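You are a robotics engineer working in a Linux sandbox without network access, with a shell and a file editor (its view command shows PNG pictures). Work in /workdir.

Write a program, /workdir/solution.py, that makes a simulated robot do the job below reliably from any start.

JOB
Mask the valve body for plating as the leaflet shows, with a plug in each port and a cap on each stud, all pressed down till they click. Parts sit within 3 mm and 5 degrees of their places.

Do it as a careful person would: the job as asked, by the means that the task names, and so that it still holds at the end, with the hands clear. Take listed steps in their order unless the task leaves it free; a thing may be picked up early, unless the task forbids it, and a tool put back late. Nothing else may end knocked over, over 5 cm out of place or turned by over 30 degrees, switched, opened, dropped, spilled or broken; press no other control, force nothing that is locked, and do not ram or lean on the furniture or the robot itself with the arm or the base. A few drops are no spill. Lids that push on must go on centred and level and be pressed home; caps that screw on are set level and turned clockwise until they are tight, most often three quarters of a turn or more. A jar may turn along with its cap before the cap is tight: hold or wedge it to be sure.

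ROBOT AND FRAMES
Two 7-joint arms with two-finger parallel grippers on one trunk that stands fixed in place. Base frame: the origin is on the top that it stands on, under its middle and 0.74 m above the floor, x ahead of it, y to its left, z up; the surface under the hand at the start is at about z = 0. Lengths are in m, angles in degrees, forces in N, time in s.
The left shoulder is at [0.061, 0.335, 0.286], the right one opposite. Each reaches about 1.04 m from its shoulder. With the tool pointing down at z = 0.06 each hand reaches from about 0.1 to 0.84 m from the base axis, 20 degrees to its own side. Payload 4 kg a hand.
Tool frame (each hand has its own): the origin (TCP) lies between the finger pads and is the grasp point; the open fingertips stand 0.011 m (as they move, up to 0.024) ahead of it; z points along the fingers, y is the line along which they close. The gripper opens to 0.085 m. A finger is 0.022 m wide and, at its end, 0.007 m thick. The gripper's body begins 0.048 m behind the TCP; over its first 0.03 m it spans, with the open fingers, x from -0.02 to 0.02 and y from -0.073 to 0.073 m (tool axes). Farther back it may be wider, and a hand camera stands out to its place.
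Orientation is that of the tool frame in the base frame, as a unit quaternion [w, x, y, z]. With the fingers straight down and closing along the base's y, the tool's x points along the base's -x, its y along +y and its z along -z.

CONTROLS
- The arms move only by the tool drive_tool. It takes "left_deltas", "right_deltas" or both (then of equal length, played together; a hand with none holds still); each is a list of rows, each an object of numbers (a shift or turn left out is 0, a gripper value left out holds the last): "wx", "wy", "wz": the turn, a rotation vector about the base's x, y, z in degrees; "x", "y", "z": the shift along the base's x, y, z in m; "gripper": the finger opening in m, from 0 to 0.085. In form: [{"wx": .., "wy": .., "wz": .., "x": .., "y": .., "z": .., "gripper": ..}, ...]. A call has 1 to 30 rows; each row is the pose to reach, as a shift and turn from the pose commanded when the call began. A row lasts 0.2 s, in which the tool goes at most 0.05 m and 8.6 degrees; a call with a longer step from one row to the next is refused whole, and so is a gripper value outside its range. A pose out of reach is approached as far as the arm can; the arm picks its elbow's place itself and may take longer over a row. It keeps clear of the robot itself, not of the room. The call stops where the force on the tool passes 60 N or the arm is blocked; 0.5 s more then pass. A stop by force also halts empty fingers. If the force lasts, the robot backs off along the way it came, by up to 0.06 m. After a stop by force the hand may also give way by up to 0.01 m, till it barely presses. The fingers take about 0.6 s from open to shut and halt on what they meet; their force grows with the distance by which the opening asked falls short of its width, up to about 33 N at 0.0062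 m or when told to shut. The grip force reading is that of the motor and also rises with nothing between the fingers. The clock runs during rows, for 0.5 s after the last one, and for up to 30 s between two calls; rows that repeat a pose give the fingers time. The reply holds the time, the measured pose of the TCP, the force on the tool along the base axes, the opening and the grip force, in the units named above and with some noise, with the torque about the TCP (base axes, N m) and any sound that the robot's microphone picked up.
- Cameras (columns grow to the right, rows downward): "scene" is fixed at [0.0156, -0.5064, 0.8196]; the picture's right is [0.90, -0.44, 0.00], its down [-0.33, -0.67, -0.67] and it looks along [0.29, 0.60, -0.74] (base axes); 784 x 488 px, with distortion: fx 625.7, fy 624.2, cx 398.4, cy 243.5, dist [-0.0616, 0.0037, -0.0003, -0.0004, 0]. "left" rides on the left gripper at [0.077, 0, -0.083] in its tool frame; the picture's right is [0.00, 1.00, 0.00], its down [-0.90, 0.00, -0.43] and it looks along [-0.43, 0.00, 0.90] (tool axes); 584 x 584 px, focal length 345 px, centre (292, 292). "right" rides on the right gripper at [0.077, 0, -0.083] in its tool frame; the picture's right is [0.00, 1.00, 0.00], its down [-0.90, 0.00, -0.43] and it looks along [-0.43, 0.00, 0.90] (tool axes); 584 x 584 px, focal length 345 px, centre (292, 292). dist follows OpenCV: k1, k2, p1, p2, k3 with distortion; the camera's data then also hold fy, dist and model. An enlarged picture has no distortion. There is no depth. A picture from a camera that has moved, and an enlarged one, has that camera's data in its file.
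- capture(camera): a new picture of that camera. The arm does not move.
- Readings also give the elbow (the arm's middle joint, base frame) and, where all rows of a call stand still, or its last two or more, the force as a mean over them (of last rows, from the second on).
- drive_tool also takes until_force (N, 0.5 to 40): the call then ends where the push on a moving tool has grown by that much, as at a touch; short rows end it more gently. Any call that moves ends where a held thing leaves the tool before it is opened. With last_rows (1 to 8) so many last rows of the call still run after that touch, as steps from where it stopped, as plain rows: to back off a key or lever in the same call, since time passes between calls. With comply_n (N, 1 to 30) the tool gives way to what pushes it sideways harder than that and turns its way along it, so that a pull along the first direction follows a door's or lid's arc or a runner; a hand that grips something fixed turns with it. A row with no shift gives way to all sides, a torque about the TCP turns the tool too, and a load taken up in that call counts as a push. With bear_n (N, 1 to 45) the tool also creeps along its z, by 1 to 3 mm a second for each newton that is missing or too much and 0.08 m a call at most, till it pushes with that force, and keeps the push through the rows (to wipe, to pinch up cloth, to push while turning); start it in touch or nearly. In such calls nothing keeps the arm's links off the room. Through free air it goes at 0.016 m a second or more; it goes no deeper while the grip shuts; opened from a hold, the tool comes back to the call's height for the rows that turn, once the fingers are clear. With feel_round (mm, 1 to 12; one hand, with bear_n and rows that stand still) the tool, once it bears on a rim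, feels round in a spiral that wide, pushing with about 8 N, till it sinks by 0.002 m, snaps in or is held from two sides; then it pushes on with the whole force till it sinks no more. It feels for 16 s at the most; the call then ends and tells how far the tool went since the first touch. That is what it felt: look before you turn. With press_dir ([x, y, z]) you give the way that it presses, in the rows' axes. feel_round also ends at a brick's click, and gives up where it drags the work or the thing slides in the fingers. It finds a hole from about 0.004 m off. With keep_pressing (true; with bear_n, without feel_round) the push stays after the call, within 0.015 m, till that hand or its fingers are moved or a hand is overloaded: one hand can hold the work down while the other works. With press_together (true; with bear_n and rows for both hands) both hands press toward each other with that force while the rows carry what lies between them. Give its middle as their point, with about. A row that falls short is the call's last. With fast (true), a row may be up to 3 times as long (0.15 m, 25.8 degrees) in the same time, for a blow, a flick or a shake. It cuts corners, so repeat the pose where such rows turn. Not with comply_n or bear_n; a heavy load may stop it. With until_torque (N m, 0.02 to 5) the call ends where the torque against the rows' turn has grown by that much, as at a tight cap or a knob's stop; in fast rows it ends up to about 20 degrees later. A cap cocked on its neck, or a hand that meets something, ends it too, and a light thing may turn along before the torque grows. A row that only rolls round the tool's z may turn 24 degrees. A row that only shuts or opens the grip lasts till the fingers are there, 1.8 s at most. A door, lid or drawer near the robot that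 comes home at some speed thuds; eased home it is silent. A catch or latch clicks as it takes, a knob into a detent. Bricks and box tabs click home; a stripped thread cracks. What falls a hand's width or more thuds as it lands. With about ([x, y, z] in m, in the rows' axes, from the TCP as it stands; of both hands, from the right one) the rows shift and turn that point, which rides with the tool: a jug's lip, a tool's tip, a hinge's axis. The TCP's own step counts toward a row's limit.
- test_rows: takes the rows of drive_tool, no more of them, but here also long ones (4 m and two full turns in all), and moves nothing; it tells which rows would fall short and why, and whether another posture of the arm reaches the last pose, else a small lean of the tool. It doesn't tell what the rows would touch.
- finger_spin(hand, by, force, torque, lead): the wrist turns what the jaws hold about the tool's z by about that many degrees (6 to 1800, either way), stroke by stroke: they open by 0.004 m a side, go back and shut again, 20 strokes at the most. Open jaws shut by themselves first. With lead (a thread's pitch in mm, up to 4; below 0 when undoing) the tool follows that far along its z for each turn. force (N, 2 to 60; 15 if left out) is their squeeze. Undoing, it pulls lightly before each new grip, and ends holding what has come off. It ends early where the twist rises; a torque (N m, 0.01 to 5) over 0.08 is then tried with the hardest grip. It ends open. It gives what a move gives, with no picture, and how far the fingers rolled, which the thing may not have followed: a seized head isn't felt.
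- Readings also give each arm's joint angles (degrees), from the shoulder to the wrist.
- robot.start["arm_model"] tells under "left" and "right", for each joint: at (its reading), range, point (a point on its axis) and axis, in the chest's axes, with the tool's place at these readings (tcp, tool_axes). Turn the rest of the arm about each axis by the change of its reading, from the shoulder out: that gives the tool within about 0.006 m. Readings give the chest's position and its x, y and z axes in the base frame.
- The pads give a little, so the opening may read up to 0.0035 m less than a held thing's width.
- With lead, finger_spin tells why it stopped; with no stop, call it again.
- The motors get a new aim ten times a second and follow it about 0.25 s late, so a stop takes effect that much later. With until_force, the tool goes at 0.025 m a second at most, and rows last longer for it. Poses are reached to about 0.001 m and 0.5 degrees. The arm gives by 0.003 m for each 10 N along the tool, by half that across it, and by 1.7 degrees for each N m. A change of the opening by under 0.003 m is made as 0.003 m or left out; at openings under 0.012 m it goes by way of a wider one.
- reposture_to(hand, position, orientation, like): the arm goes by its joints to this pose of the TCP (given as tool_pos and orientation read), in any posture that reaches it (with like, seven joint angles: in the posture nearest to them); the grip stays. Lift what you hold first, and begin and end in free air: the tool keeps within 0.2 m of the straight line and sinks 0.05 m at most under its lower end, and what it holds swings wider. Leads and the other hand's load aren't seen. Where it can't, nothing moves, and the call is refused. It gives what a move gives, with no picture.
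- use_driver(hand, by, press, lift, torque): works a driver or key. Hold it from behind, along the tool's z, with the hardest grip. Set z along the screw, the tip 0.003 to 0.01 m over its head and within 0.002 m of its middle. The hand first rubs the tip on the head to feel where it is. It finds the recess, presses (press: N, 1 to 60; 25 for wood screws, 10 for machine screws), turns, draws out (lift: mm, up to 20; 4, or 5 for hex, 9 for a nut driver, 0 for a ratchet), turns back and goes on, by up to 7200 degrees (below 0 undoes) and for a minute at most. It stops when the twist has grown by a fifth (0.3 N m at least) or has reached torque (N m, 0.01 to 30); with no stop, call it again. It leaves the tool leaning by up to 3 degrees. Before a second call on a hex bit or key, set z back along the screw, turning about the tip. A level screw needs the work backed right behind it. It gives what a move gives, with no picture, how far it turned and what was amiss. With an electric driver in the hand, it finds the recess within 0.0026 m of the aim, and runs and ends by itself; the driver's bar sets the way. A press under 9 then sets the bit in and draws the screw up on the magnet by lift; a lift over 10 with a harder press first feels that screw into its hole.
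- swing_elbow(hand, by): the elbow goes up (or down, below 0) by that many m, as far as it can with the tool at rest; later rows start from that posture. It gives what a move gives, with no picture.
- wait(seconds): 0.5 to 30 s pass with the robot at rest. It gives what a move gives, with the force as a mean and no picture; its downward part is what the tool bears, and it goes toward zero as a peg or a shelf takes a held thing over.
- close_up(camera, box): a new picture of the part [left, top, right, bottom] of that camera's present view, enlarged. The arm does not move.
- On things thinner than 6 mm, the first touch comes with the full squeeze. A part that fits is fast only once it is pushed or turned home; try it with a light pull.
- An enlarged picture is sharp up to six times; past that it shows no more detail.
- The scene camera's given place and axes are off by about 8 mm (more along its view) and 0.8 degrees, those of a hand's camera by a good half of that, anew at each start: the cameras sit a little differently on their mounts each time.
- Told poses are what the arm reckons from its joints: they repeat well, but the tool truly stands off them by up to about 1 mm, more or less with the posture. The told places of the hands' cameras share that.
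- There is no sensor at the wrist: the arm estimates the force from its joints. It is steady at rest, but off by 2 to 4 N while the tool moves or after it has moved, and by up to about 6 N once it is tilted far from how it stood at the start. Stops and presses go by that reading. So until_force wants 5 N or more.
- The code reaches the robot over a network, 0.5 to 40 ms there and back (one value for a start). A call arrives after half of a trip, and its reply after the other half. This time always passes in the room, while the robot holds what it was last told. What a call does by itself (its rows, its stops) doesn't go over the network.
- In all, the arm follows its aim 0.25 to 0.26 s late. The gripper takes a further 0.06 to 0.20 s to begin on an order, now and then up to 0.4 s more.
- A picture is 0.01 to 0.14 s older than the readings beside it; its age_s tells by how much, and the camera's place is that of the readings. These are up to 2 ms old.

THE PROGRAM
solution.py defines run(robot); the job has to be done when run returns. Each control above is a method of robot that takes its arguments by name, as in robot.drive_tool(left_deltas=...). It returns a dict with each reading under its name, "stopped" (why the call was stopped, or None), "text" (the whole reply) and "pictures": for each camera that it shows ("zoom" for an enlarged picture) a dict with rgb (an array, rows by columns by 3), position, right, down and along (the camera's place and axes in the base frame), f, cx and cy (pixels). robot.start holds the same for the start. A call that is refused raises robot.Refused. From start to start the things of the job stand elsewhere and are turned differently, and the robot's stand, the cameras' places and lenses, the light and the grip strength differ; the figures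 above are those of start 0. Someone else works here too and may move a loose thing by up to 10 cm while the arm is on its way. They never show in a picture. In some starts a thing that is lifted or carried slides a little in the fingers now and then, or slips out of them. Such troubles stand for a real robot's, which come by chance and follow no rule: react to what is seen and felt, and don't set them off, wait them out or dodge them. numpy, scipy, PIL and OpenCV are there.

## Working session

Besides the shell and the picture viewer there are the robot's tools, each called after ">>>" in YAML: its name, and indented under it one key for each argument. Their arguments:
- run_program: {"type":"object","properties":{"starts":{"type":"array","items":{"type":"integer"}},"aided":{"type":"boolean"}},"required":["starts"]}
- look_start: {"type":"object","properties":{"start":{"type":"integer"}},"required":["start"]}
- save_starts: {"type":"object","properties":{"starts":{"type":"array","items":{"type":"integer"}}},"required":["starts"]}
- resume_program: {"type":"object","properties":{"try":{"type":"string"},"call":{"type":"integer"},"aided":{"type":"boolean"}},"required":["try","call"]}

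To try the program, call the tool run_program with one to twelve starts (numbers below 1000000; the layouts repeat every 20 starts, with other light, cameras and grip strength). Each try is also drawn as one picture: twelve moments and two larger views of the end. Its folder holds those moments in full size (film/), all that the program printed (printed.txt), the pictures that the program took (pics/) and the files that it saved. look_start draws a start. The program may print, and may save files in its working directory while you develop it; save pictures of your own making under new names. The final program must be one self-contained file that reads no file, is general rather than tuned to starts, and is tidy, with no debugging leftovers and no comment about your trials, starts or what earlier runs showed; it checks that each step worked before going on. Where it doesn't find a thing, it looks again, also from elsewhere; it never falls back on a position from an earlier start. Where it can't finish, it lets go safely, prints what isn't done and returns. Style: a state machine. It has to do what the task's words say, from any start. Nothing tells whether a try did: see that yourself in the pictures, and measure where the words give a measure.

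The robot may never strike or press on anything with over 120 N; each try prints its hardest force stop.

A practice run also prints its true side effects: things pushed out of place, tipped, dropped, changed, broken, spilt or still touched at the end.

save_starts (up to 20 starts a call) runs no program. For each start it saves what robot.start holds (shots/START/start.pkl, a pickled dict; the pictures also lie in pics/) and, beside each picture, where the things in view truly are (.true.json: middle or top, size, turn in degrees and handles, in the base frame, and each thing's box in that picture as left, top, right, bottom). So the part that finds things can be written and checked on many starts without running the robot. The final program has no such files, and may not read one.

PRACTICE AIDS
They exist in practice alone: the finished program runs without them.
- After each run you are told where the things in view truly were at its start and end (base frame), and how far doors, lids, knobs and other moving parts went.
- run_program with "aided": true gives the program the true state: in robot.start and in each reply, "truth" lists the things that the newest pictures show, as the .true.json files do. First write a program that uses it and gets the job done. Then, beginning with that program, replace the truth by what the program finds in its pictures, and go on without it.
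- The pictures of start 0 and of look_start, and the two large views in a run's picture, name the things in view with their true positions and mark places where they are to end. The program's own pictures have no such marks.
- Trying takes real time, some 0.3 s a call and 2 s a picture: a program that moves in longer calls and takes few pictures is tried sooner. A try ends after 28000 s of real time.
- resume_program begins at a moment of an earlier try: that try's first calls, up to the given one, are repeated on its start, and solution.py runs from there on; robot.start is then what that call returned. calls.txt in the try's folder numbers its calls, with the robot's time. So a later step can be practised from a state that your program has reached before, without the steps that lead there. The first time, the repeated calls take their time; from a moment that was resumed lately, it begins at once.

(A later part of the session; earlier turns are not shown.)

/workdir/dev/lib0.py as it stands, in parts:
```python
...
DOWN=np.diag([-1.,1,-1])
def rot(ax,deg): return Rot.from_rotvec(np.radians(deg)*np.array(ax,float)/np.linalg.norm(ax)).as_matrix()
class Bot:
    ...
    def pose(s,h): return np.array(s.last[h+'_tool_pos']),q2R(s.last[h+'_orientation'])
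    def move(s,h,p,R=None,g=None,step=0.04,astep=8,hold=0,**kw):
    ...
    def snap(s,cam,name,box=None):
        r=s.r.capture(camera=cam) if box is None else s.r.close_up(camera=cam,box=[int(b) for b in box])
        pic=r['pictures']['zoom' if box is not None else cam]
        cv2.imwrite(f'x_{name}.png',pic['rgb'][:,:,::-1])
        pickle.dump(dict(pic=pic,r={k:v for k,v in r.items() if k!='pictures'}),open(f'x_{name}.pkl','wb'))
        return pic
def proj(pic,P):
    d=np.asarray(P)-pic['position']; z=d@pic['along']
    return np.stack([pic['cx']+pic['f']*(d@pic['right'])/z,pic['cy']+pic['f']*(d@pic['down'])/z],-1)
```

View /workdir/dev/a.png

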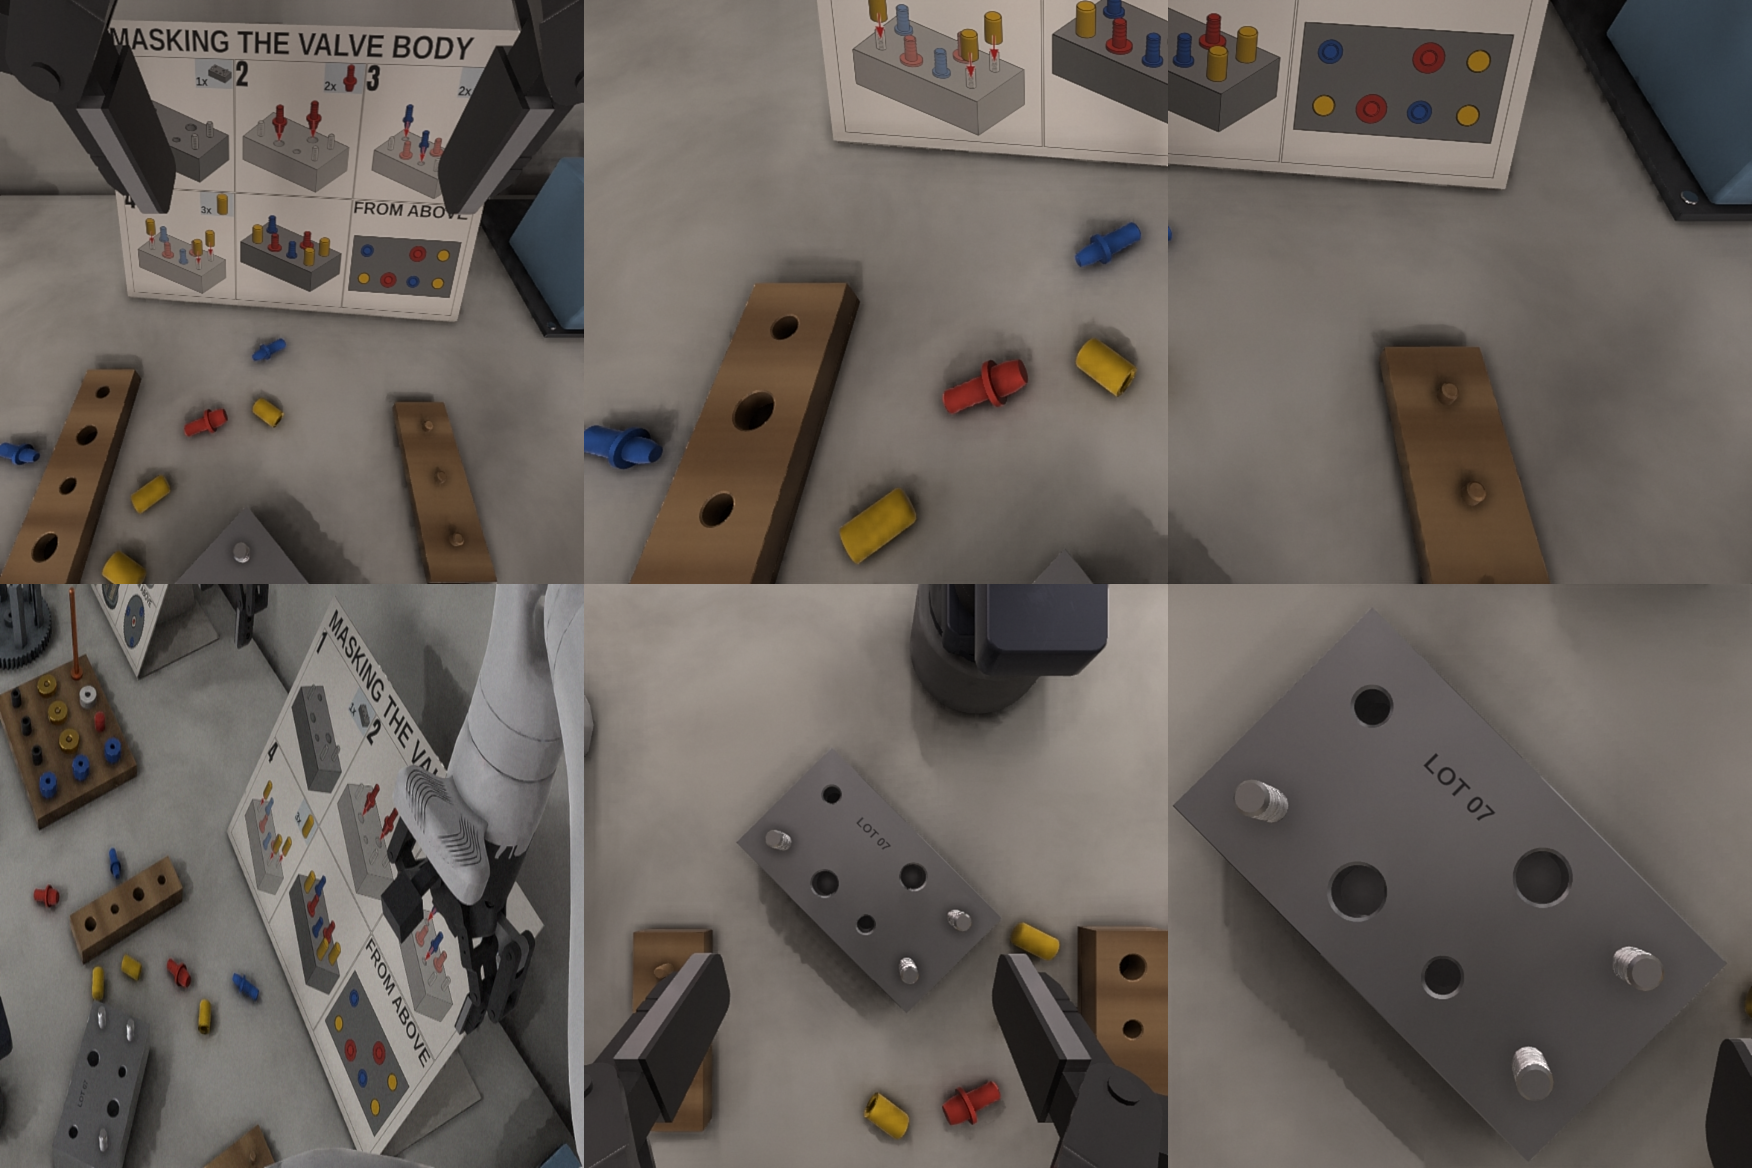

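View /workdir/dev/b.png

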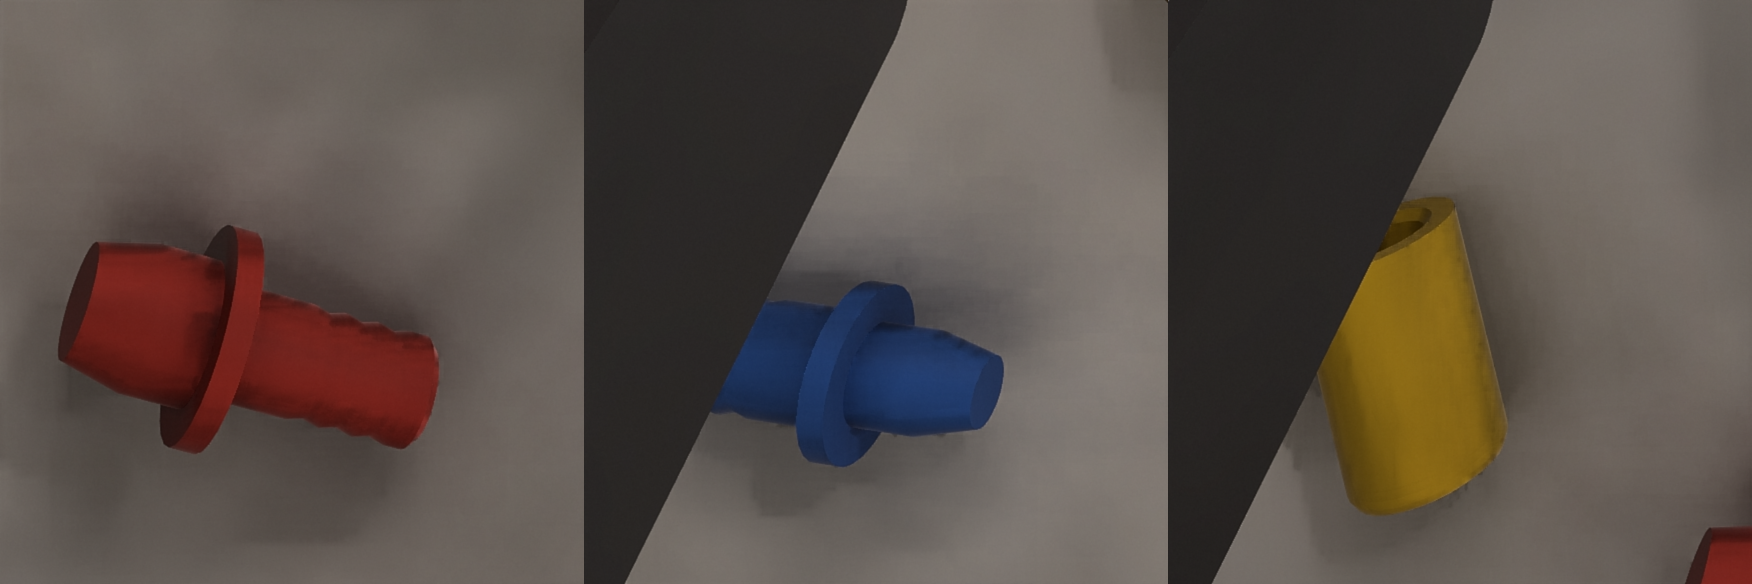

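```bash
cd /workdir
cat dev/lib0.py > solution.py; cat >> solution.py <<'E'
def brief(r,h):
    return [l for l in r['text'].split('\n') if not l.startswith(('chest','left_','right_')) or l.startswith((h+'_tool',h+'_joint',h+'_force',h+'_gr'))]
def frame(z,x):
    z=np.array(z,float); z/=np.linalg.norm(z); x=np.array(x,float); x-=z*(x@z); x/=np.linalg.norm(x)
    return np.c_[x,np.cross(z,x),z]
def zoom(b,h,name,t,w):
    p,R=b.pose(h)
    pic=dict(position=p+R@[0.077,0,-0.083],right=R[:,1],down=R@[-0.9033,0,-0.429],along=R@[-0.429,0,0.9033],f=345.2,cx=292,cy=292)
    u=np.clip(proj(pic,t),w,584-w)
    return b.snap(h,name,[u[0]-w,u[1]-w,u[0]+w,u[1]+w])
def run(robot):
    b=Bot(robot)
    b.move('left',[0.30,0.5,0.36])
    Rc=rot([0,1,0],25.4)@DOWN
    V=np.array([0.173,-0.079,0.045])
    for i,(yaw,tl,d) in enumerate([(0,25,0.22),(60,25,0.2),(120,10,0.22),(170,0,0.2),(-50,0,0.2),(0,-15,0.2)]):
        R=rot([0,0,1],yaw)@rot([0,1,0],tl)@DOWN
        ray=R@[-0.53,0,0.85]
        pos=V-ray*d-R@np.array([0.077,0,-0.083])
        if i==4: b.move('right',[0.25,-0.1,0.2],rot([0,0,1],40)@DOWN)
        r=b.move('right',pos,R,hold=2); print(i,brief(r,'right'))
        zoom(b,'right',f'v{i}',V,150)
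    for name,t in [('red',[0.331,-0.006,0.01]),('blue',[0.414,-0.065,0.008]),('cap',[0.342,-0.066,0.009])]:
        for j,R in enumerate([Rc,DOWN]):
            cam=np.array(t)+[0,0,0.16] if j==0 else np.array(t)+[-0.07,0,0.16]
            r=b.move('right',cam-R@np.array([0.077,0,-0.083]),R,hold=2); print(name,brief(r,'right'))
            zoom(b,'right',f'{name}{j}',t,60)
    # mast
    r=b.move('right',[0.25,-0.12,0.2],rot([0,1,0],30)@DOWN,hold=1); b.snap('right','mast0')
    r=b.move('right',[0.2,-0.2,0.3],rot([0,0,1],-45)@rot([0,1,0],30)@DOWN,hold=1); b.snap('right','mast1')
    # hand-over trial
    H=np.array([0.32,0,0.18]); s=0.7071
    RA=frame([0,-s,-s],[0,s,-s]); RB=frame([0,s,-s],[-1,0,0])
    r=b.move('right',H-RB[:,2]*0.15,RB,g=0.03); print('B',brief(r,'right'))
    r=b.move('left',[0.32,0.15,0.25],rot([0,0,1],-90)@DOWN); print('A',brief(r,'left'))
    r=b.move('left',H-RA[:,2]*0.015,RA,g=0.02); print('A',brief(r,'left'))
    b.snap('right','ho0'); b.snap('left','ho0l')
    for d in [0.08,0.06,0.05,0.045,0.04,0.037]:
        r=b.move('right',H-RB[:,2]*d,RB,hold=1); print('B',d,brief(r,'right'))
    b.snap('right','ho1'); b.snap('left','ho1l')
    pic=robot.start['pictures']['scene']; u=proj(pic,H)
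    b.snap('scene','ho1s',[u[0]-130,u[1]-130,u[0]+130,u[1]+32])
    rows=[dict(zip('xyz',map(float,RB[:,2]*0.002*k))) for k in range(1,10)]
    print(robot.test_rows(right_deltas=rows))
E
```

```text
(no output)
```

>>> run_program:
  starts: [0]
  aided: true

```text
start 0: the program ran to its end; ended at 54 s after 45 calls; force stops 0; side effects: none; picture: runs/003_start0/film.png
truly, at the start (base frame, m): valve body middle [0.173, -0.079, 0.032], turned 45.0 degrees; large masking plug middle [0.331, -0.006, 0.01], turned 162.0 degrees; large masking plug middle [0.186, 0.174, 0.01], turned 136.0 degrees; small masking plug middle [0.304, 0.165, 0.008], turned 20.0 degrees; small masking plug middle [0.414, -0.065, 0.008], turned 3.0 degrees; masking cap middle [0.217, 0.039, 0.009], turned 64.0 degrees; masking cap middle [0.342, -0.066, 0.009], turned 144.0 degrees; masking cap middle [0.271, 0.032, 0.009], turned 127.0 degrees; masking leaflet middle [0.573, -0.095, 0.133], turned -96.0 degrees; cap board middle [0.28, -0.22, 0.012], turned -90.0 degrees; red plug middle [0.37, -0.453, 0.007], turned 90.0 degrees; plug holder middle [0.295, 0.1, 0.011], turned -90.0 degrees; thumb nut middle [0.367, 0.306, 0.026], turned -90.0 degrees; thumb nut middle [0.305, 0.306, 0.026], turned -90.0 degrees; orange plug middle [0.29, -0.483, 0.007], turned 90.0 degrees; rod cap middle [0.367, 0.362, 0.028], turned -90.0 degrees
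truly, at the end (base frame, m): valve body middle [0.173, -0.079, 0.032], turned 45.0 degrees; large masking plug middle [0.331, -0.006, 0.01], turned 162.0 degrees; large masking plug middle [0.186, 0.174, 0.01], turned 136.0 degrees; small masking plug middle [0.304, 0.165, 0.008], turned 20.0 degrees; small masking plug middle [0.414, -0.065, 0.008], turned 3.0 degrees; masking cap middle [0.217, 0.039, 0.009], turned 64.0 degrees; masking cap middle [0.342, -0.066, 0.009], turned 144.0 degrees; masking cap middle [0.271, 0.032, 0.009], turned 127.0 degrees; plug holder middle [0.295, 0.1, 0.011], turned -90.0 degrees; cap board middle [0.28, -0.22, 0.012], turned -90.0 degrees; masking leaflet middle [0.573, -0.095, 0.133], turned -96.0 degrees; thumb nut middle [0.305, 0.306, 0.026], turned -90.0 degrees; thumb nut middle [0.367, 0.306, 0.026], turned -90.0 degrees; thumb nut middle [0.243, 0.306, 0.026], turned -90.0 degrees; rod cap middle [0.367, 0.362, 0.028], turned -90.0 degrees; contact disc middle [0.305, 0.362, 0.022], turned -90.0 degrees
8.0, 27.1, 79.2]', "right joints allow a turn about the tool's z of: [360.0, -120.0]"]
{'stopped': None, 'text': 'every row is in reach', 'every row is in reach': '', 'truth': [{'name': 'valve body', 'centre': [0.173, -0.079, 0.032], 'size': [0.15, 0.084, 0.064], 'yaw': 45.0, 'tilt': 0, 'foot_top_z': [0.0, 0.064]}, {'name': 'large masking plug', 'centre': [0.331, -0.006, 0.01], 'size': [0.023, 0.023, 0.041], 'yaw': 162.0, 'tilt': 104, 'foot_top_z': [-0.008, 0.029]}, {'name': 'large masking plug', 'centre': [0.186, 0.174, 0.01], 'size': [0.023, 0.023, 0.041], 'yaw': 136.0, 'tilt': 104, 'foot_top_z': [-0.006, 0.026]}, {'name': 'small masking plug', 'centre': [0.304, 0.165, 0.008], 'size': [0.018, 0.018, 0.041], 'yaw': 20.0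, 'tilt': 97, 'foot_top_z': [-0.005, 0.022]}, {'name': 'small masking plug', 'centre': [0.414, -0.065, 0.008], 'size': [0.018, 0.018, 0.041], 'yaw': 3.0, 'tilt': 97, 'foot_top_z': [-0.005, 0.022]}, {'name': 'masking cap', 'centre': [0.217, 0.039, 0.009], 'size': [0.017, 0.017, 0.028], 'yaw': 64.0, 'tilt': 90, 'foot_top_z': [0.0, 0.017]}, {'name': 'masking cap', 'centre': [0.342, -0.066, 0.009], 'size': [0.017, 0.017, 0.028], 'yaw': 144.0, 'tilt': 90, 'foot_top_z': [0.0, 0.018]}, {'name': 'masking cap', 'centre': [0.271, 0.032, 0.009], 'size': [0.017, 0.017, 0.028], 'yaw': 127.0, 'tilt': 90, 'foot_top_z': [0.0, 0.017]}, {'name': 'plug holder', 'centre': [0.295, 0.1, 0.011], 'size': [0.05, 0.176, 0.022], 'yaw': -90.0, 'tilt': 0, 'foot_top_z': [0.0, 0.022]}, {'name': 'cap board', 'centre': [0.28, -0.22, 0.012], 'size': [0.05, 0.14, 0.024], 'yaw': -90.0, 'tilt': 0, 'foot_top_z': [0.0, 0.024]}, {'name': 'masking leaflet', 'centre': [0.573, -0.095, 0.133], 'size': [0.42, 0.193, 0.265], 'yaw': -96.0, 'tilt': 0, 'foot_top_z': [0.0, 0.265]}, {'name': 'thumb nut', 'centre': [0.305, 0.306, 0.026], 'size': [0.03, 0.03, 0.016], 'yaw': -90.0, 'tilt': 0, 'foot_top_z': [0.018, 0.034]}, {'name': 'thumb nut', 'centre': [0.367, 0.306, 0.026], 'size': [0.03, 0.03, 0.016], 'yaw': -90.0, 'tilt': 0, 'foot_top_z': [0.018, 0.034]}, {'name': 'thumb nut', 'centre': [0.243, 0.306, 0.026], 'size': [0.03, 0.03, 0.016], 'yaw': -90.0, 'tilt': 0, 'foot_top_z': [0.018, 0.034]}, {'name': 'rod cap', 'centre': [0.367, 0.362, 0.028], 'size': [0.019, 0.019, 0.016], 'yaw': -90.0, 'tilt': 0, 'foot_top_z': [0.02, 0.036]}, {'name': 'contact disc', 'centre': [0.305, 0.362, 0.022], 'size': [0.036, 0.036, 0.008], 'yaw': -90.0, 'tilt': 0, 'foot_top_z': [0.018, 0.026]}], 'pictures': {}}
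```

```bash
cd /workdir/runs/003_start0; cut -c1-420 printed.txt | sed -e "s/right_//g;s/left_//g;s/gripper_width/w/;s/joints allow a turn about the tool's z of/turn/"; cat > /workdir/dev/mont.py <<'E'
import sys,cv2,numpy as np
out,cols,size=sys.argv[1],int(sys.argv[2]),int(sys.argv[3]); ims=[]
for f in sys.argv[4:]:
    im=cv2.imread(f); s=size/max(im.shape[:2]); im=cv2.resize(im,None,fx=s,fy=s,interpolation=cv2.INTER_AREA)
    c=np.zeros((size,size,3),np.uint8); c[:im.shape[0],:im.shape[1]]=im[:size,:size]
    cv2.putText(c,f.split('/')[-1][:-4],(4,14),0,0.5,(0,255,0),1); ims.append(c)
while len(ims)%cols: ims.append(ims[0]*0)
cv2.imwrite(out,np.vstack([np.hstack(ims[i:i+cols]) for i in range(0,len(ims),cols)]))
E
python3 /workdir/dev/mont.py /workdir/dev/a.png 4 400 x_red0.png x_blue0.png x_cap0.png x_cap1.png x_mast0.png x_mast1.png x_ho0.png x_ho0l.png x_ho1.png x_ho1l.png x_ho1s.png x_v4.png
```

```text
0 ['t: 7.8', 'tool_pos: [0.1808, -0.0786, 0.1558]', 'force: [1.0, -0.3, 2.6]', 'w: 0.0851', 'grasp_force: 0.1', 'joint angles: [-2.1, 44.9, -73.6, 117.0, 22.3, 60.2, 97.4]', "right turn: [330.0, -140.0]"]
1 ['t: 10.4', 'tool_pos: [0.1779, -0.07, 0.1361]', 'force: [-1.0, -0.9, 1.5]', 'w: 0.0851', 'grasp_force: 0.1', 'joint angles: [21.3, 56.1, -75.6, 107.4, 38.5, 83.0, 126.9]', "right turn: [360.0, -80.0]"]
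2 ['t: 12.9', 'tool_pos: [0.1835, -0.0973, 0.1542]', 'force: [-2.1, 0.9, 0.5]', 'w: 0.0851', 'grasp_force: 0.0', 'joint angles: [16.5, 55.5, -97.5, 125.3, 54.1, 85.7, 160.5]', "right turn: [360.0, -30.0]"]
3 ['t: 14.8', 'tool_pos: [0.1955, -0.0884, 0.138]', 'force: [-2.2, -0.7, -0.2]', 'w: 0.0851', 'grasp_force: 0.0', 'joint angles: [23.9, 87.2, -125.2, 129.3, 62.9, 117.2, 175.3]', 'right hand out of reach, approached as far as the arm can: row 6 (row 6: joint 6, 7 at its end (1 is at the shoulder); short by 0.005 m and 7.0 degrees)', "right joints allow a turn about the tool's
4 ['t: 22.1', 'tool_pos: [0.1479, -0.061, 0.1382]', 'force: [0.1, -1.8, 0.4]', 'w: 0.0851', 'grasp_force: 0.0', 'joint angles: [15.7, 27.8, -71.8, 130.9, 38.9, 43.4, 1.3]', "right turn: [220.0, -230.0]"]
5 ['t: 24.5', 'tool_pos: [0.116, -0.0825, 0.1279]', 'force: [0.1, 1.2, -0.4]', 'w: 0.0851', 'grasp_force: 0.0', 'joint angles: [36.2, 29.5, -74.3, 136.7, 54.0, 53.1, 16.0]', "right turn: [220.0, -200.0]"]
red ['t: 26.9', 'tool_pos: [0.3584, -0.01, 0.0683]', 'force: [1.4, -1.6, 2.6]', 'w: 0.0851', 'grasp_force: 0.0', 'joint angles: [2.2, 75.2, -76.2, 83.9, 45.2, 81.7, 87.8]', "right turn: [350.0, -100.0]"]
red ['t: 28.7', 'tool_pos: [0.332, -0.0101, 0.0938]', 'force: [-0.5, -0.3, -0.2]', 'w: 0.0851', 'grasp_force: 0.0', 'joint angles: [5.8, 57.9, -74.3, 106.7, 58.9, 66.1, 64.3]', "right turn: [350.0, -120.0]"]
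blue ['t: 30.5', 'tool_pos: [0.4417, -0.0693, 0.0664]', 'force: [-0.8, -1.1, 1.5]', 'w: 0.0851', 'grasp_force: 0.0', 'joint angles: [-3.2, 76.6, -74.7, 73.2, 46.2, 90.3, 101.2]', "right turn: [350.0, -80.0]"]
blue ['t: 32.3', 'tool_pos: [0.4142, -0.0687, 0.0918]', 'force: [-1.9, -1.9, 0.4]', 'w: 0.0851', 'grasp_force: 0.0', 'joint angles: [-5.9, 60.7, -75.1, 102.2, 59.9, 69.6, 78.8]', "right turn: [360.0, -110.0]"]
cap ['t: 34.0', 'tool_pos: [0.3696, -0.0699, 0.0676]', 'force: [1.1, 1.0, 2.0]', 'w: 0.0851', 'grasp_force: 0.1', 'joint angles: [-5.6, 73.7, -75.1, 88.8, 44.6, 81.4, 91.9]', "right turn: [360.0, -100.0]"]
cap ['t: 35.8', 'tool_pos: [0.3424, -0.0703, 0.0927]', 'force: [0.1, -0.7, 0.8]', 'w: 0.0851', 'grasp_force: 0.0', 'joint angles: [-3.8, 55.9, -75.3, 113.1, 58.7, 63.8, 68.2]', "right turn: [360.0, -120.0]"]
B ['t: 41.8', 'tool_pos: [0.3137, -0.1098, 0.2925]', 'force: [0.0, -0.6, -1.6]', 'w: 0.0304', 'grasp_force: 0.1', 'joint angles: [-52.8, 65.5, -117.4, 124.7, 41.4, 51.2, 90.8]', "right turn: [360.0, -130.0]"]
A ['t: 45.4', 'tool_pos: [0.3204, 0.151, 0.2505]', 'force: [-1.5, 0.6, -0.2]', 'w: 0.0851', 'grasp_force: 0.0', 'joint angles: [-19.1, 55.9, -112.1, 110.8, 50.4, 95.4, 169.4]', "left turn: [20.0, -360.0]"]
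A ['t: 47.9', 'tool_pos: [0.3199, 0.0112, 0.1905]', 'force: [-2.0, 1.6, 1.7]', 'w: 0.02', 'grasp_force: 0.1', 'joint angles: [-23.8, 84.1, -113.1, 132.5, 87.6, 61.2, 154.8]', "left turn: [20.0, -360.0]"]
B 0.08 ['t: 49.1', 'tool_pos: [0.3136, -0.0604, 0.2432]', 'force: [1.0, -0.4, -1.6]', 'w: 0.0304', 'grasp_force: 0.1', 'joint angles: [-44.4, 61.9, -104.9, 129.3, 50.9, 36.9, 84.4]', "right turn: [360.0, -120.0]"]
B 0.06 ['t: 50.1', 'tool_pos: [0.3133, -0.047, 0.2293]', 'force: [0.1, -0.7, -1.3]', 'w: 0.0304', 'grasp_force: 0.1', 'joint angles: [-41.6, 60.6, -100.6, 130.3, 54.1, 32.4, 82.1]', "right turn: [360.0, -120.0]"]
B 0.05 ['t: 51.0', 'tool_pos: [0.3132, -0.0396, 0.2218]', 'force: [-0.6, -1.7, -0.4]', 'w: 0.0304', 'grasp_force: 0.2', 'joint angles: [-39.9, 59.8, -98.2, 130.7, 55.8, 30.0, 80.8]', "right turn: [360.0, -120.0]"]
B 0.045 ['t: 51.9', 'tool_pos: [0.3138, -0.0361, 0.2181]', 'force: [-1.3, 0.0, -0.5]', 'w: 0.0304', 'grasp_force: 0.1', 'joint angles: [-39.0, 59.5, -96.9, 130.8, 56.7, 28.9, 80.2]', "right turn: [360.0, -120.0]"]
B 0.04 ['t: 52.9', 'tool_pos: [0.3133, -0.0326, 0.2151]', 'force: [-0.3, -1.7, -0.3]', 'w: 0.0304', 'grasp_force: 0.0', 'joint angles: [-38.2, 59.0, -95.8, 131.0, 57.5, 27.7, 79.5]', "right turn: [360.0, -120.0]"]
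B 0.037 ['t: 53.8', 'tool_pos: [0.314, -0.0304, 0.2131]', 'force: [-1.3, -1.8, -0.9]', 'w: 0.0304', 'grasp_force: 0.1', 'joint angles: [-37.7, 58.8, -95.0, 131.0, 58.0, 27.1, 79.2]', "right turn: [360.0, -120.0]"]
{'stopped': None, 'text': 'every row is in reach', 'every row is in reach': '', 'truth': [{'name': 'valve body', 'centre': [0.173, -0.079, 0.032], 'size': [0.15, 0.084, 0.064], 'yaw': 45.0, 'tilt': 0, 'foot_top_z': [0.0, 0.064]}, {'name': 'large masking plug', 'centre': [0.331, -0.006, 0.01], 'size': [0.023, 0.023, 0.041], 'yaw': 162.0, 'tilt': 104, 'foot_top_z': [-0.008, 0.029]}, {'name': 'large masking plug', 'cent
```

View /workdir/dev/a.png

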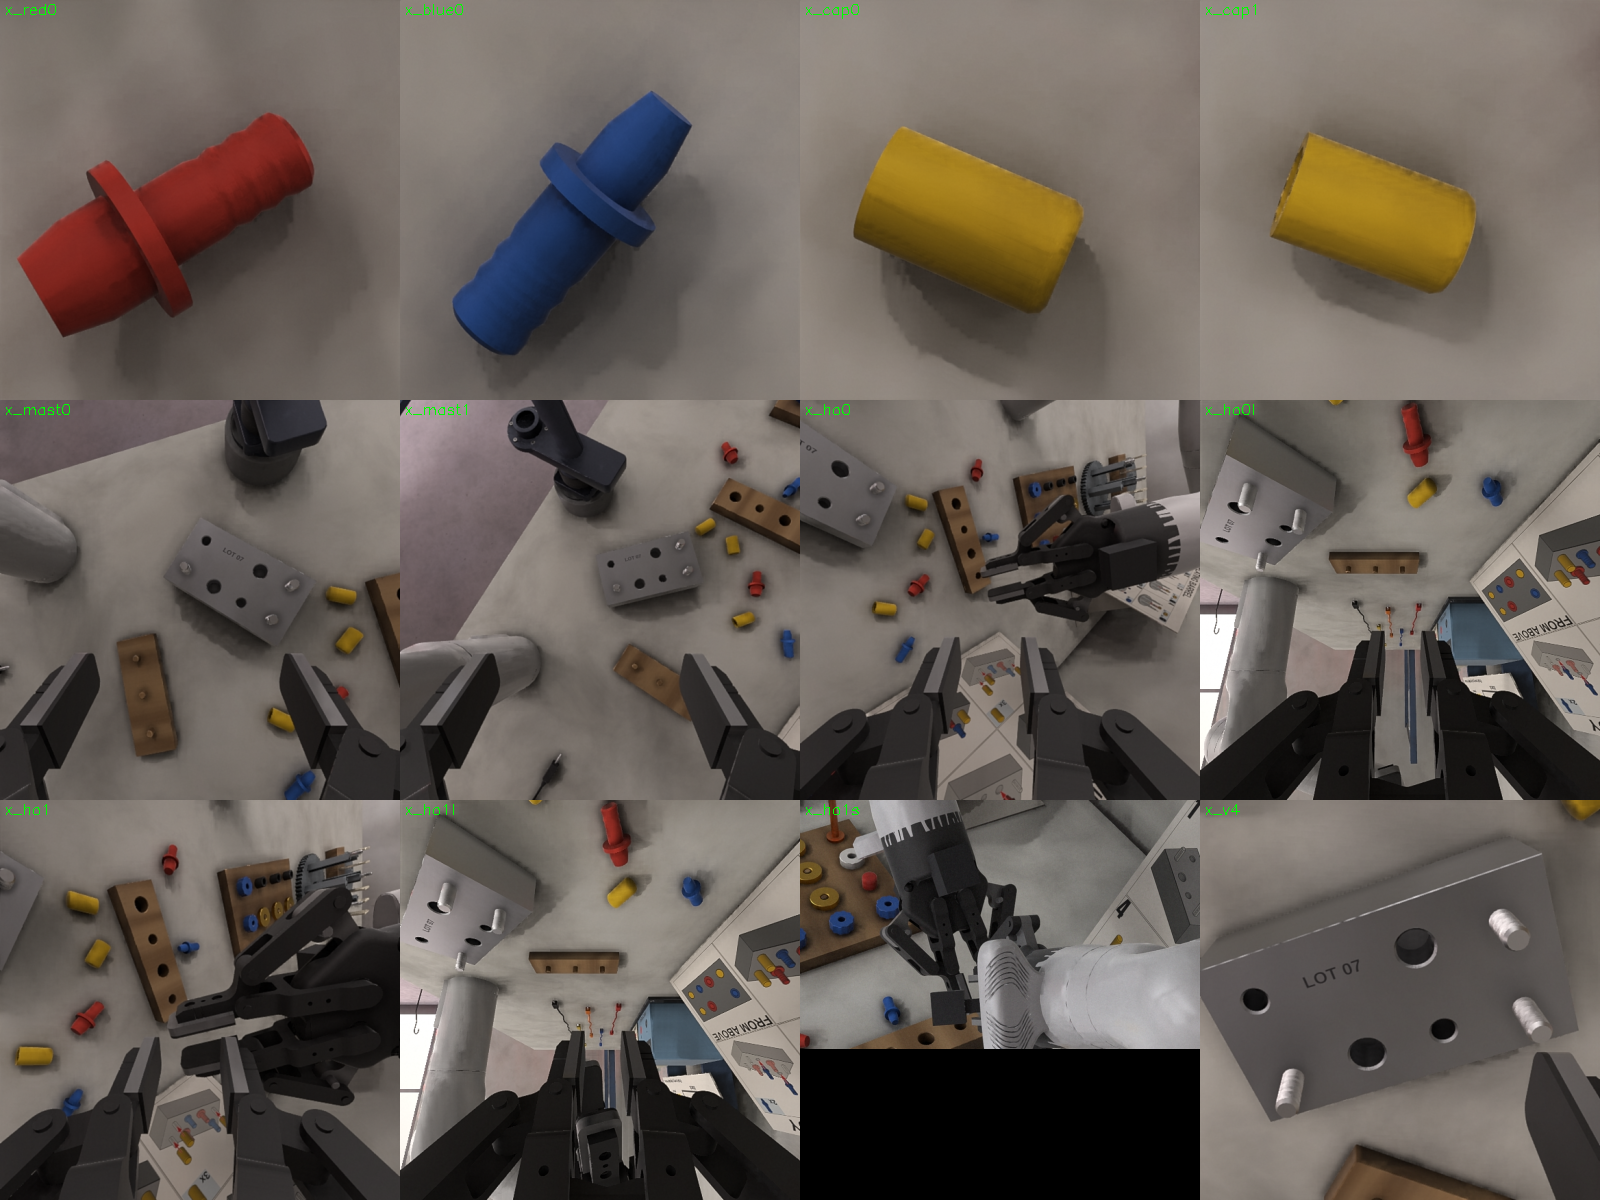

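```bash
cd /workdir/runs/003_start0; python3 /workdir/dev/mont.py /workdir/dev/a.png 3 584 x_v0.png x_v1.png x_v2.png x_v3.png x_v4.png x_v5.png
```

```text
(no output)
```

View /workdir/dev/a.png

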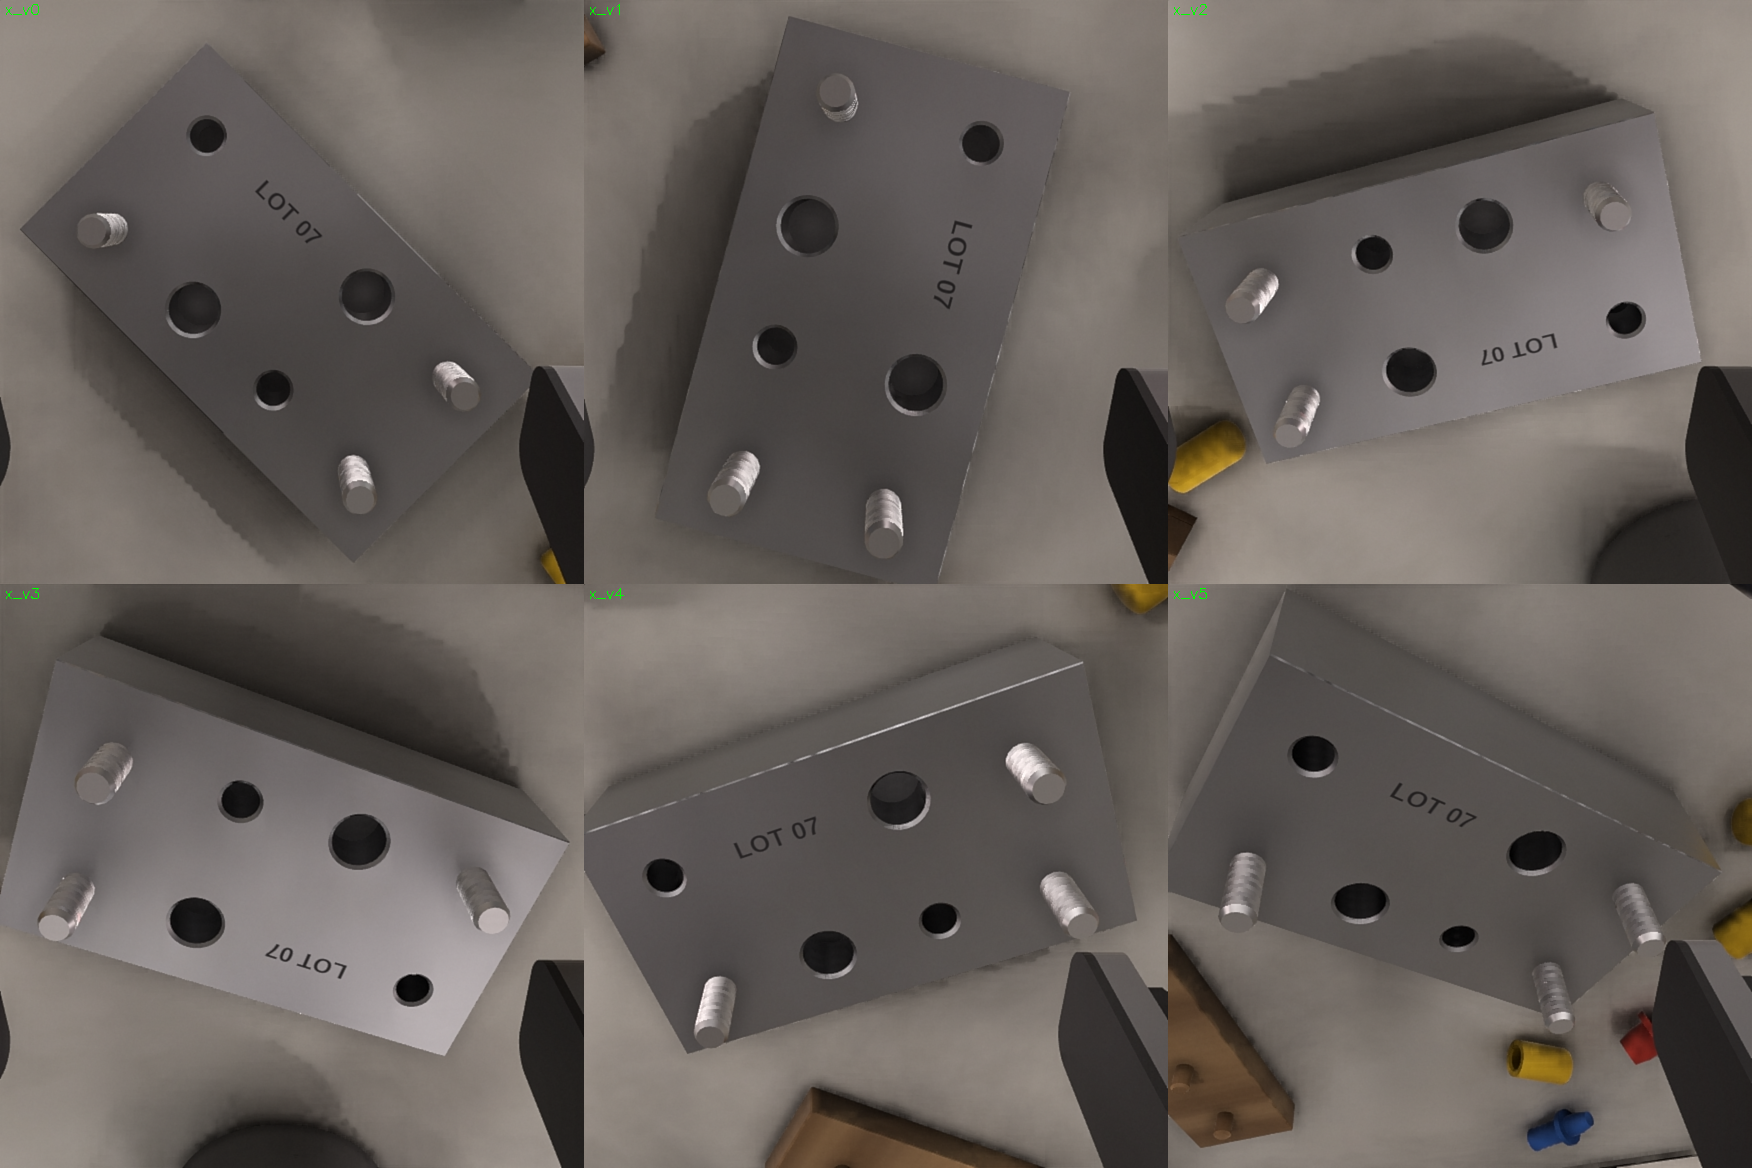

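```bash
cd /workdir; cat > dev/ba0.py <<'E'
import sys; sys.path.insert(0,'dev')
from lib0 import *
from scipy.optimize import least_squares
from scipy.ndimage import map_coordinates, gaussian_filter
np.set_printoptions(precision=4,suppress=True,linewidth=150)
D='runs/003_start0/'
pics=[pickle.load(open(D+f'x_v{i}.pkl','rb'))['pic'] for i in range(6)]
# order: small(lot row), large(lot row), large, small | studs: single, pair lot-row, pair other | corners
ports=np.array([[(207,135),(367,296),(194,309),(274,389)],[(981,143),(916,384),(807,226),(775,346)],[(1625,319),(1410,371),(1485,225),(1372,254)],
 [(413,989),(196,922),(359,841),(241,801)],[(665,876),(899,799),(828,954),(940,919)],[(1313,755),(1536,852),(1360,902),(1458,937)]],float)
studs=np.array([[(94,231),(463,393),(359,498)],[(836,91),(883,541),(726,497)],[(1614,215),(1290,433),(1243,308)],[(493,920),(54,927),(93,789)],[(710,1037),(1049,789),(1083,928)],[(1237,921),(np.nan,np.nan),(1560,1025)]],float)
off=np.array([[584*(i%3),584*(i//3)] for i in range(6)])[:,None]
ports-=off; studs-=off
def corr(pic,c):
    R=np.c_[pic['right'],pic['down'],pic['along']]; U,_,Vt=np.linalg.svd(R); R=U@Vt
    R2=R@Rot.from_rotvec(c[3:6]).as_matrix()
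    return dict(pic,position=pic['position']+R@c[:3],right=R2[:,0],down=R2[:,1],along=R2[:,2],f=pic['f']*(1+c[6]))
def back(pic,uv,z):
    d=pic['along']+((uv[...,0:1]-pic['cx'])*pic['right']+(uv[...,1:2]-pic['cy'])*pic['down'])/pic['f']
    return pic['position']+d*(z-pic['position'][2])/d[...,2:3]
edges=[]
for i,pic in enumerate(pics):
    g=gaussian_filter(np.log(pic['rgb'].astype(float).mean(2)+10),0.7); e=[]
    for k in range(4):
        c=back(pic,ports[i,k],0.044); r=[.005,.007,.007,.005][k]
        a=np.linspace(0,2*np.pi,48,endpoint=False); rr=np.linspace(r-0.002,r+0.002,81)
        P=c+rr[None,:,None]*np.stack([np.cos(a),np.sin(a),0*a],-1)[:,None]
        uv=proj(pic,P); v=map_coordinates(g,[uv[...,1]-.5,uv[...,0]-.5],order=1); d=gaussian_filter(np.gradient(v,axis=1),(0,2))
        j=d.argmax(1); e.append(uv[np.arange(48),j])
    edges.append(e)
def res(x,use):
    out=[]
    for i in use:
        p=corr(pics[i],x[:7])
        for k in range(4):
            P=back(p,edges[i][k],x[7]); out.append((np.linalg.norm(P[:,:2]-x[8+2*k:10+2*k],axis=1)-x[16+(k in(1,2))])*1e3)
    out.append(x[:3]/0.004*0.3); out.append(x[3:6]/0.008*0.3); out.append(x[6:7]/FS)
    return np.concatenate(out)
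x0=np.r_[np.zeros(7),0.044,back(pics[0],ports[0],0.044)[:,:2].ravel(),.005,.007]
for FS in (1e-5,0.03):
  for use in ([0,1,2,3,4],[0,2,4]):
    s=least_squares(res,x0,args=(use,),loss='soft_l1',f_scale=0.15,x_scale=1e-3); x=s.x
    print(use,'cam',x[:3]*1e3,np.degrees(x[3:6]),x[6],'z',x[7],'r',x[16:],'rms',np.median(abs(s.fun)))
    print(x[8:16])
FS=1e-5
x=least_squares(res,x0,args=([0,1,2,3,4],),loss='soft_l1',f_scale=0.15,x_scale=1e-3).x
for i in range(6):
    p=corr(pics[i],x[:7]); o=[]
    for k in range(4):
        P=back(p,edges[i][k],x[7])[:,:2]; c=least_squares(lambda c:np.linalg.norm(P-c[:2],axis=1)-c[2],np.r_[P.mean(0),.006],loss='soft_l1',f_scale=1e-4).x
        o.append((c[:2]-x[8+2*k:10+2*k])*1e3)
    print(i,np.round(o,2).ravel())
cp=[corr(p,x[:7]) for p in pics]
def tri(uvs):
    ok=[i for i in range(6) if not np.isnan(uvs[i][0])]
    return least_squares(lambda P:np.concatenate([proj(cp[i],P)-uvs[i] for i in ok]),[.17,-.08,.05]).x
S=np.array([tri(studs[:,k]) for k in range(3)])
n=np.nan
cor=np.array([[(207,44),(1069,92),(1700,361),(444,1055),(n,n),(1271,656)],[(21,229),(790,16),(1653,113),(569,843),(688,1053),(n,n)],[(353,562),(655,517),(1180,238),(56,660),(1137,920),(n,n)],[(n,n),(n,n),(1268,463),(n,n),(1083,662),(n,n)]],float)-off[:,0][None]
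C=np.array([tri(c) for c in cor]); print('corners',C)
c=C[:,:2].mean(0); ex=(C[3]+C[2]-C[0]-C[1])[:2]; ex/=np.linalg.norm(ex); A=np.array([ex,[-ex[1],ex[0]]]); print(c,np.degrees(np.arctan2(ex[1],ex[0])))
print('ports',(x[8:16].reshape(4,2)-c)@A.T*1e3); print('studs',(S[:,:2]-c)@A.T*1e3,S[:,2]); print((C[:,:2]-c)@A.T*1e3)
np.save('dev/cal0.npy',x[:7])
E
python3 dev/ba0.py
```

```text
[0, 1, 2, 3, 4] cam [ 4.7078 -0.9706 11.3205] [0.4276 0.0678 0.2839] 8.067517165847194e-10 z 0.03989204495772919 r [0.0053 0.0078] rms 0.11062167413116841
[ 0.1196 -0.1004  0.17   -0.0506  0.1739 -0.1048  0.1991 -0.0799]
[0, 2, 4] cam [ 4.6456 -0.1152 10.918 ] [0.6383 0.0958 0.3447] -3.775544831644702e-10 z 0.040045060643326455 r [0.0053 0.0079] rms 0.1063958661376525
[ 0.1196 -0.1004  0.1701 -0.0506  0.1739 -0.1047  0.1992 -0.0799]
[0, 1, 2, 3, 4] cam [ 4.7467 -1.0925 10.1909] [0.3852 0.0608 0.3253] 0.00643762607401192 z 0.0398927397421704 r [0.0053 0.0078] rms 0.10895706559824625
[ 0.1196 -0.1004  0.17   -0.0506  0.1739 -0.1048  0.1991 -0.0799]
[0, 2, 4] cam [ 4.6089 -0.063  11.5635] [0.6572 0.1016 0.3024] -0.0032331621430468135 z 0.040026278308971194 r [0.0053 0.0079] rms 0.10741626169962284
[ 0.1196 -0.1004  0.17   -0.0506  0.1739 -0.1047  0.1992 -0.0799]
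0 [-0.03 -0.02  0.03 -0.02 -0.14  0.32  0.05  0.  ]
1 [ 0.14 -0.    0.01 -0.16  0.19 -0.03 -0.18  0.08]
2 [ 0.09  0.06  0.13  0.03  0.11 -0.11 -0.01 -0.13]
3 [-0.34 -0.13 -0.13  0.   -0.28 -0.15 -0.21 -0.04]
4 [ 0.    0.03 -0.14  0.2  -0.05  0.07  0.06  0.04]
5 [ 0.11 -0.03  0.13  0.11 -0.09 -0.08 -0.01 -0.02]
corners [[ 0.0911 -0.1004  0.0412]
 [ 0.1486 -0.1587  0.0409]
 [ 0.2531 -0.0551  0.0408]
 [ 0.1955  0.0034  0.0405]]
[ 0.1721 -0.0777] 44.79181044979753
ports [[-53.2574  20.8385]
 [ 17.5949  20.6963]
 [-17.7785 -20.5268]
 [ 17.5932 -20.5944]]
studs [[-53.2237 -20.5306]
 [ 52.9549  20.3381]
 [ 52.6963 -20.7777]] [0.0625 0.0625 0.0627]
[[-73.4506  40.9189]
 [-73.7707 -40.9189]
 [ 73.4173 -41.0349]
 [ 73.8041  41.0349]]
```

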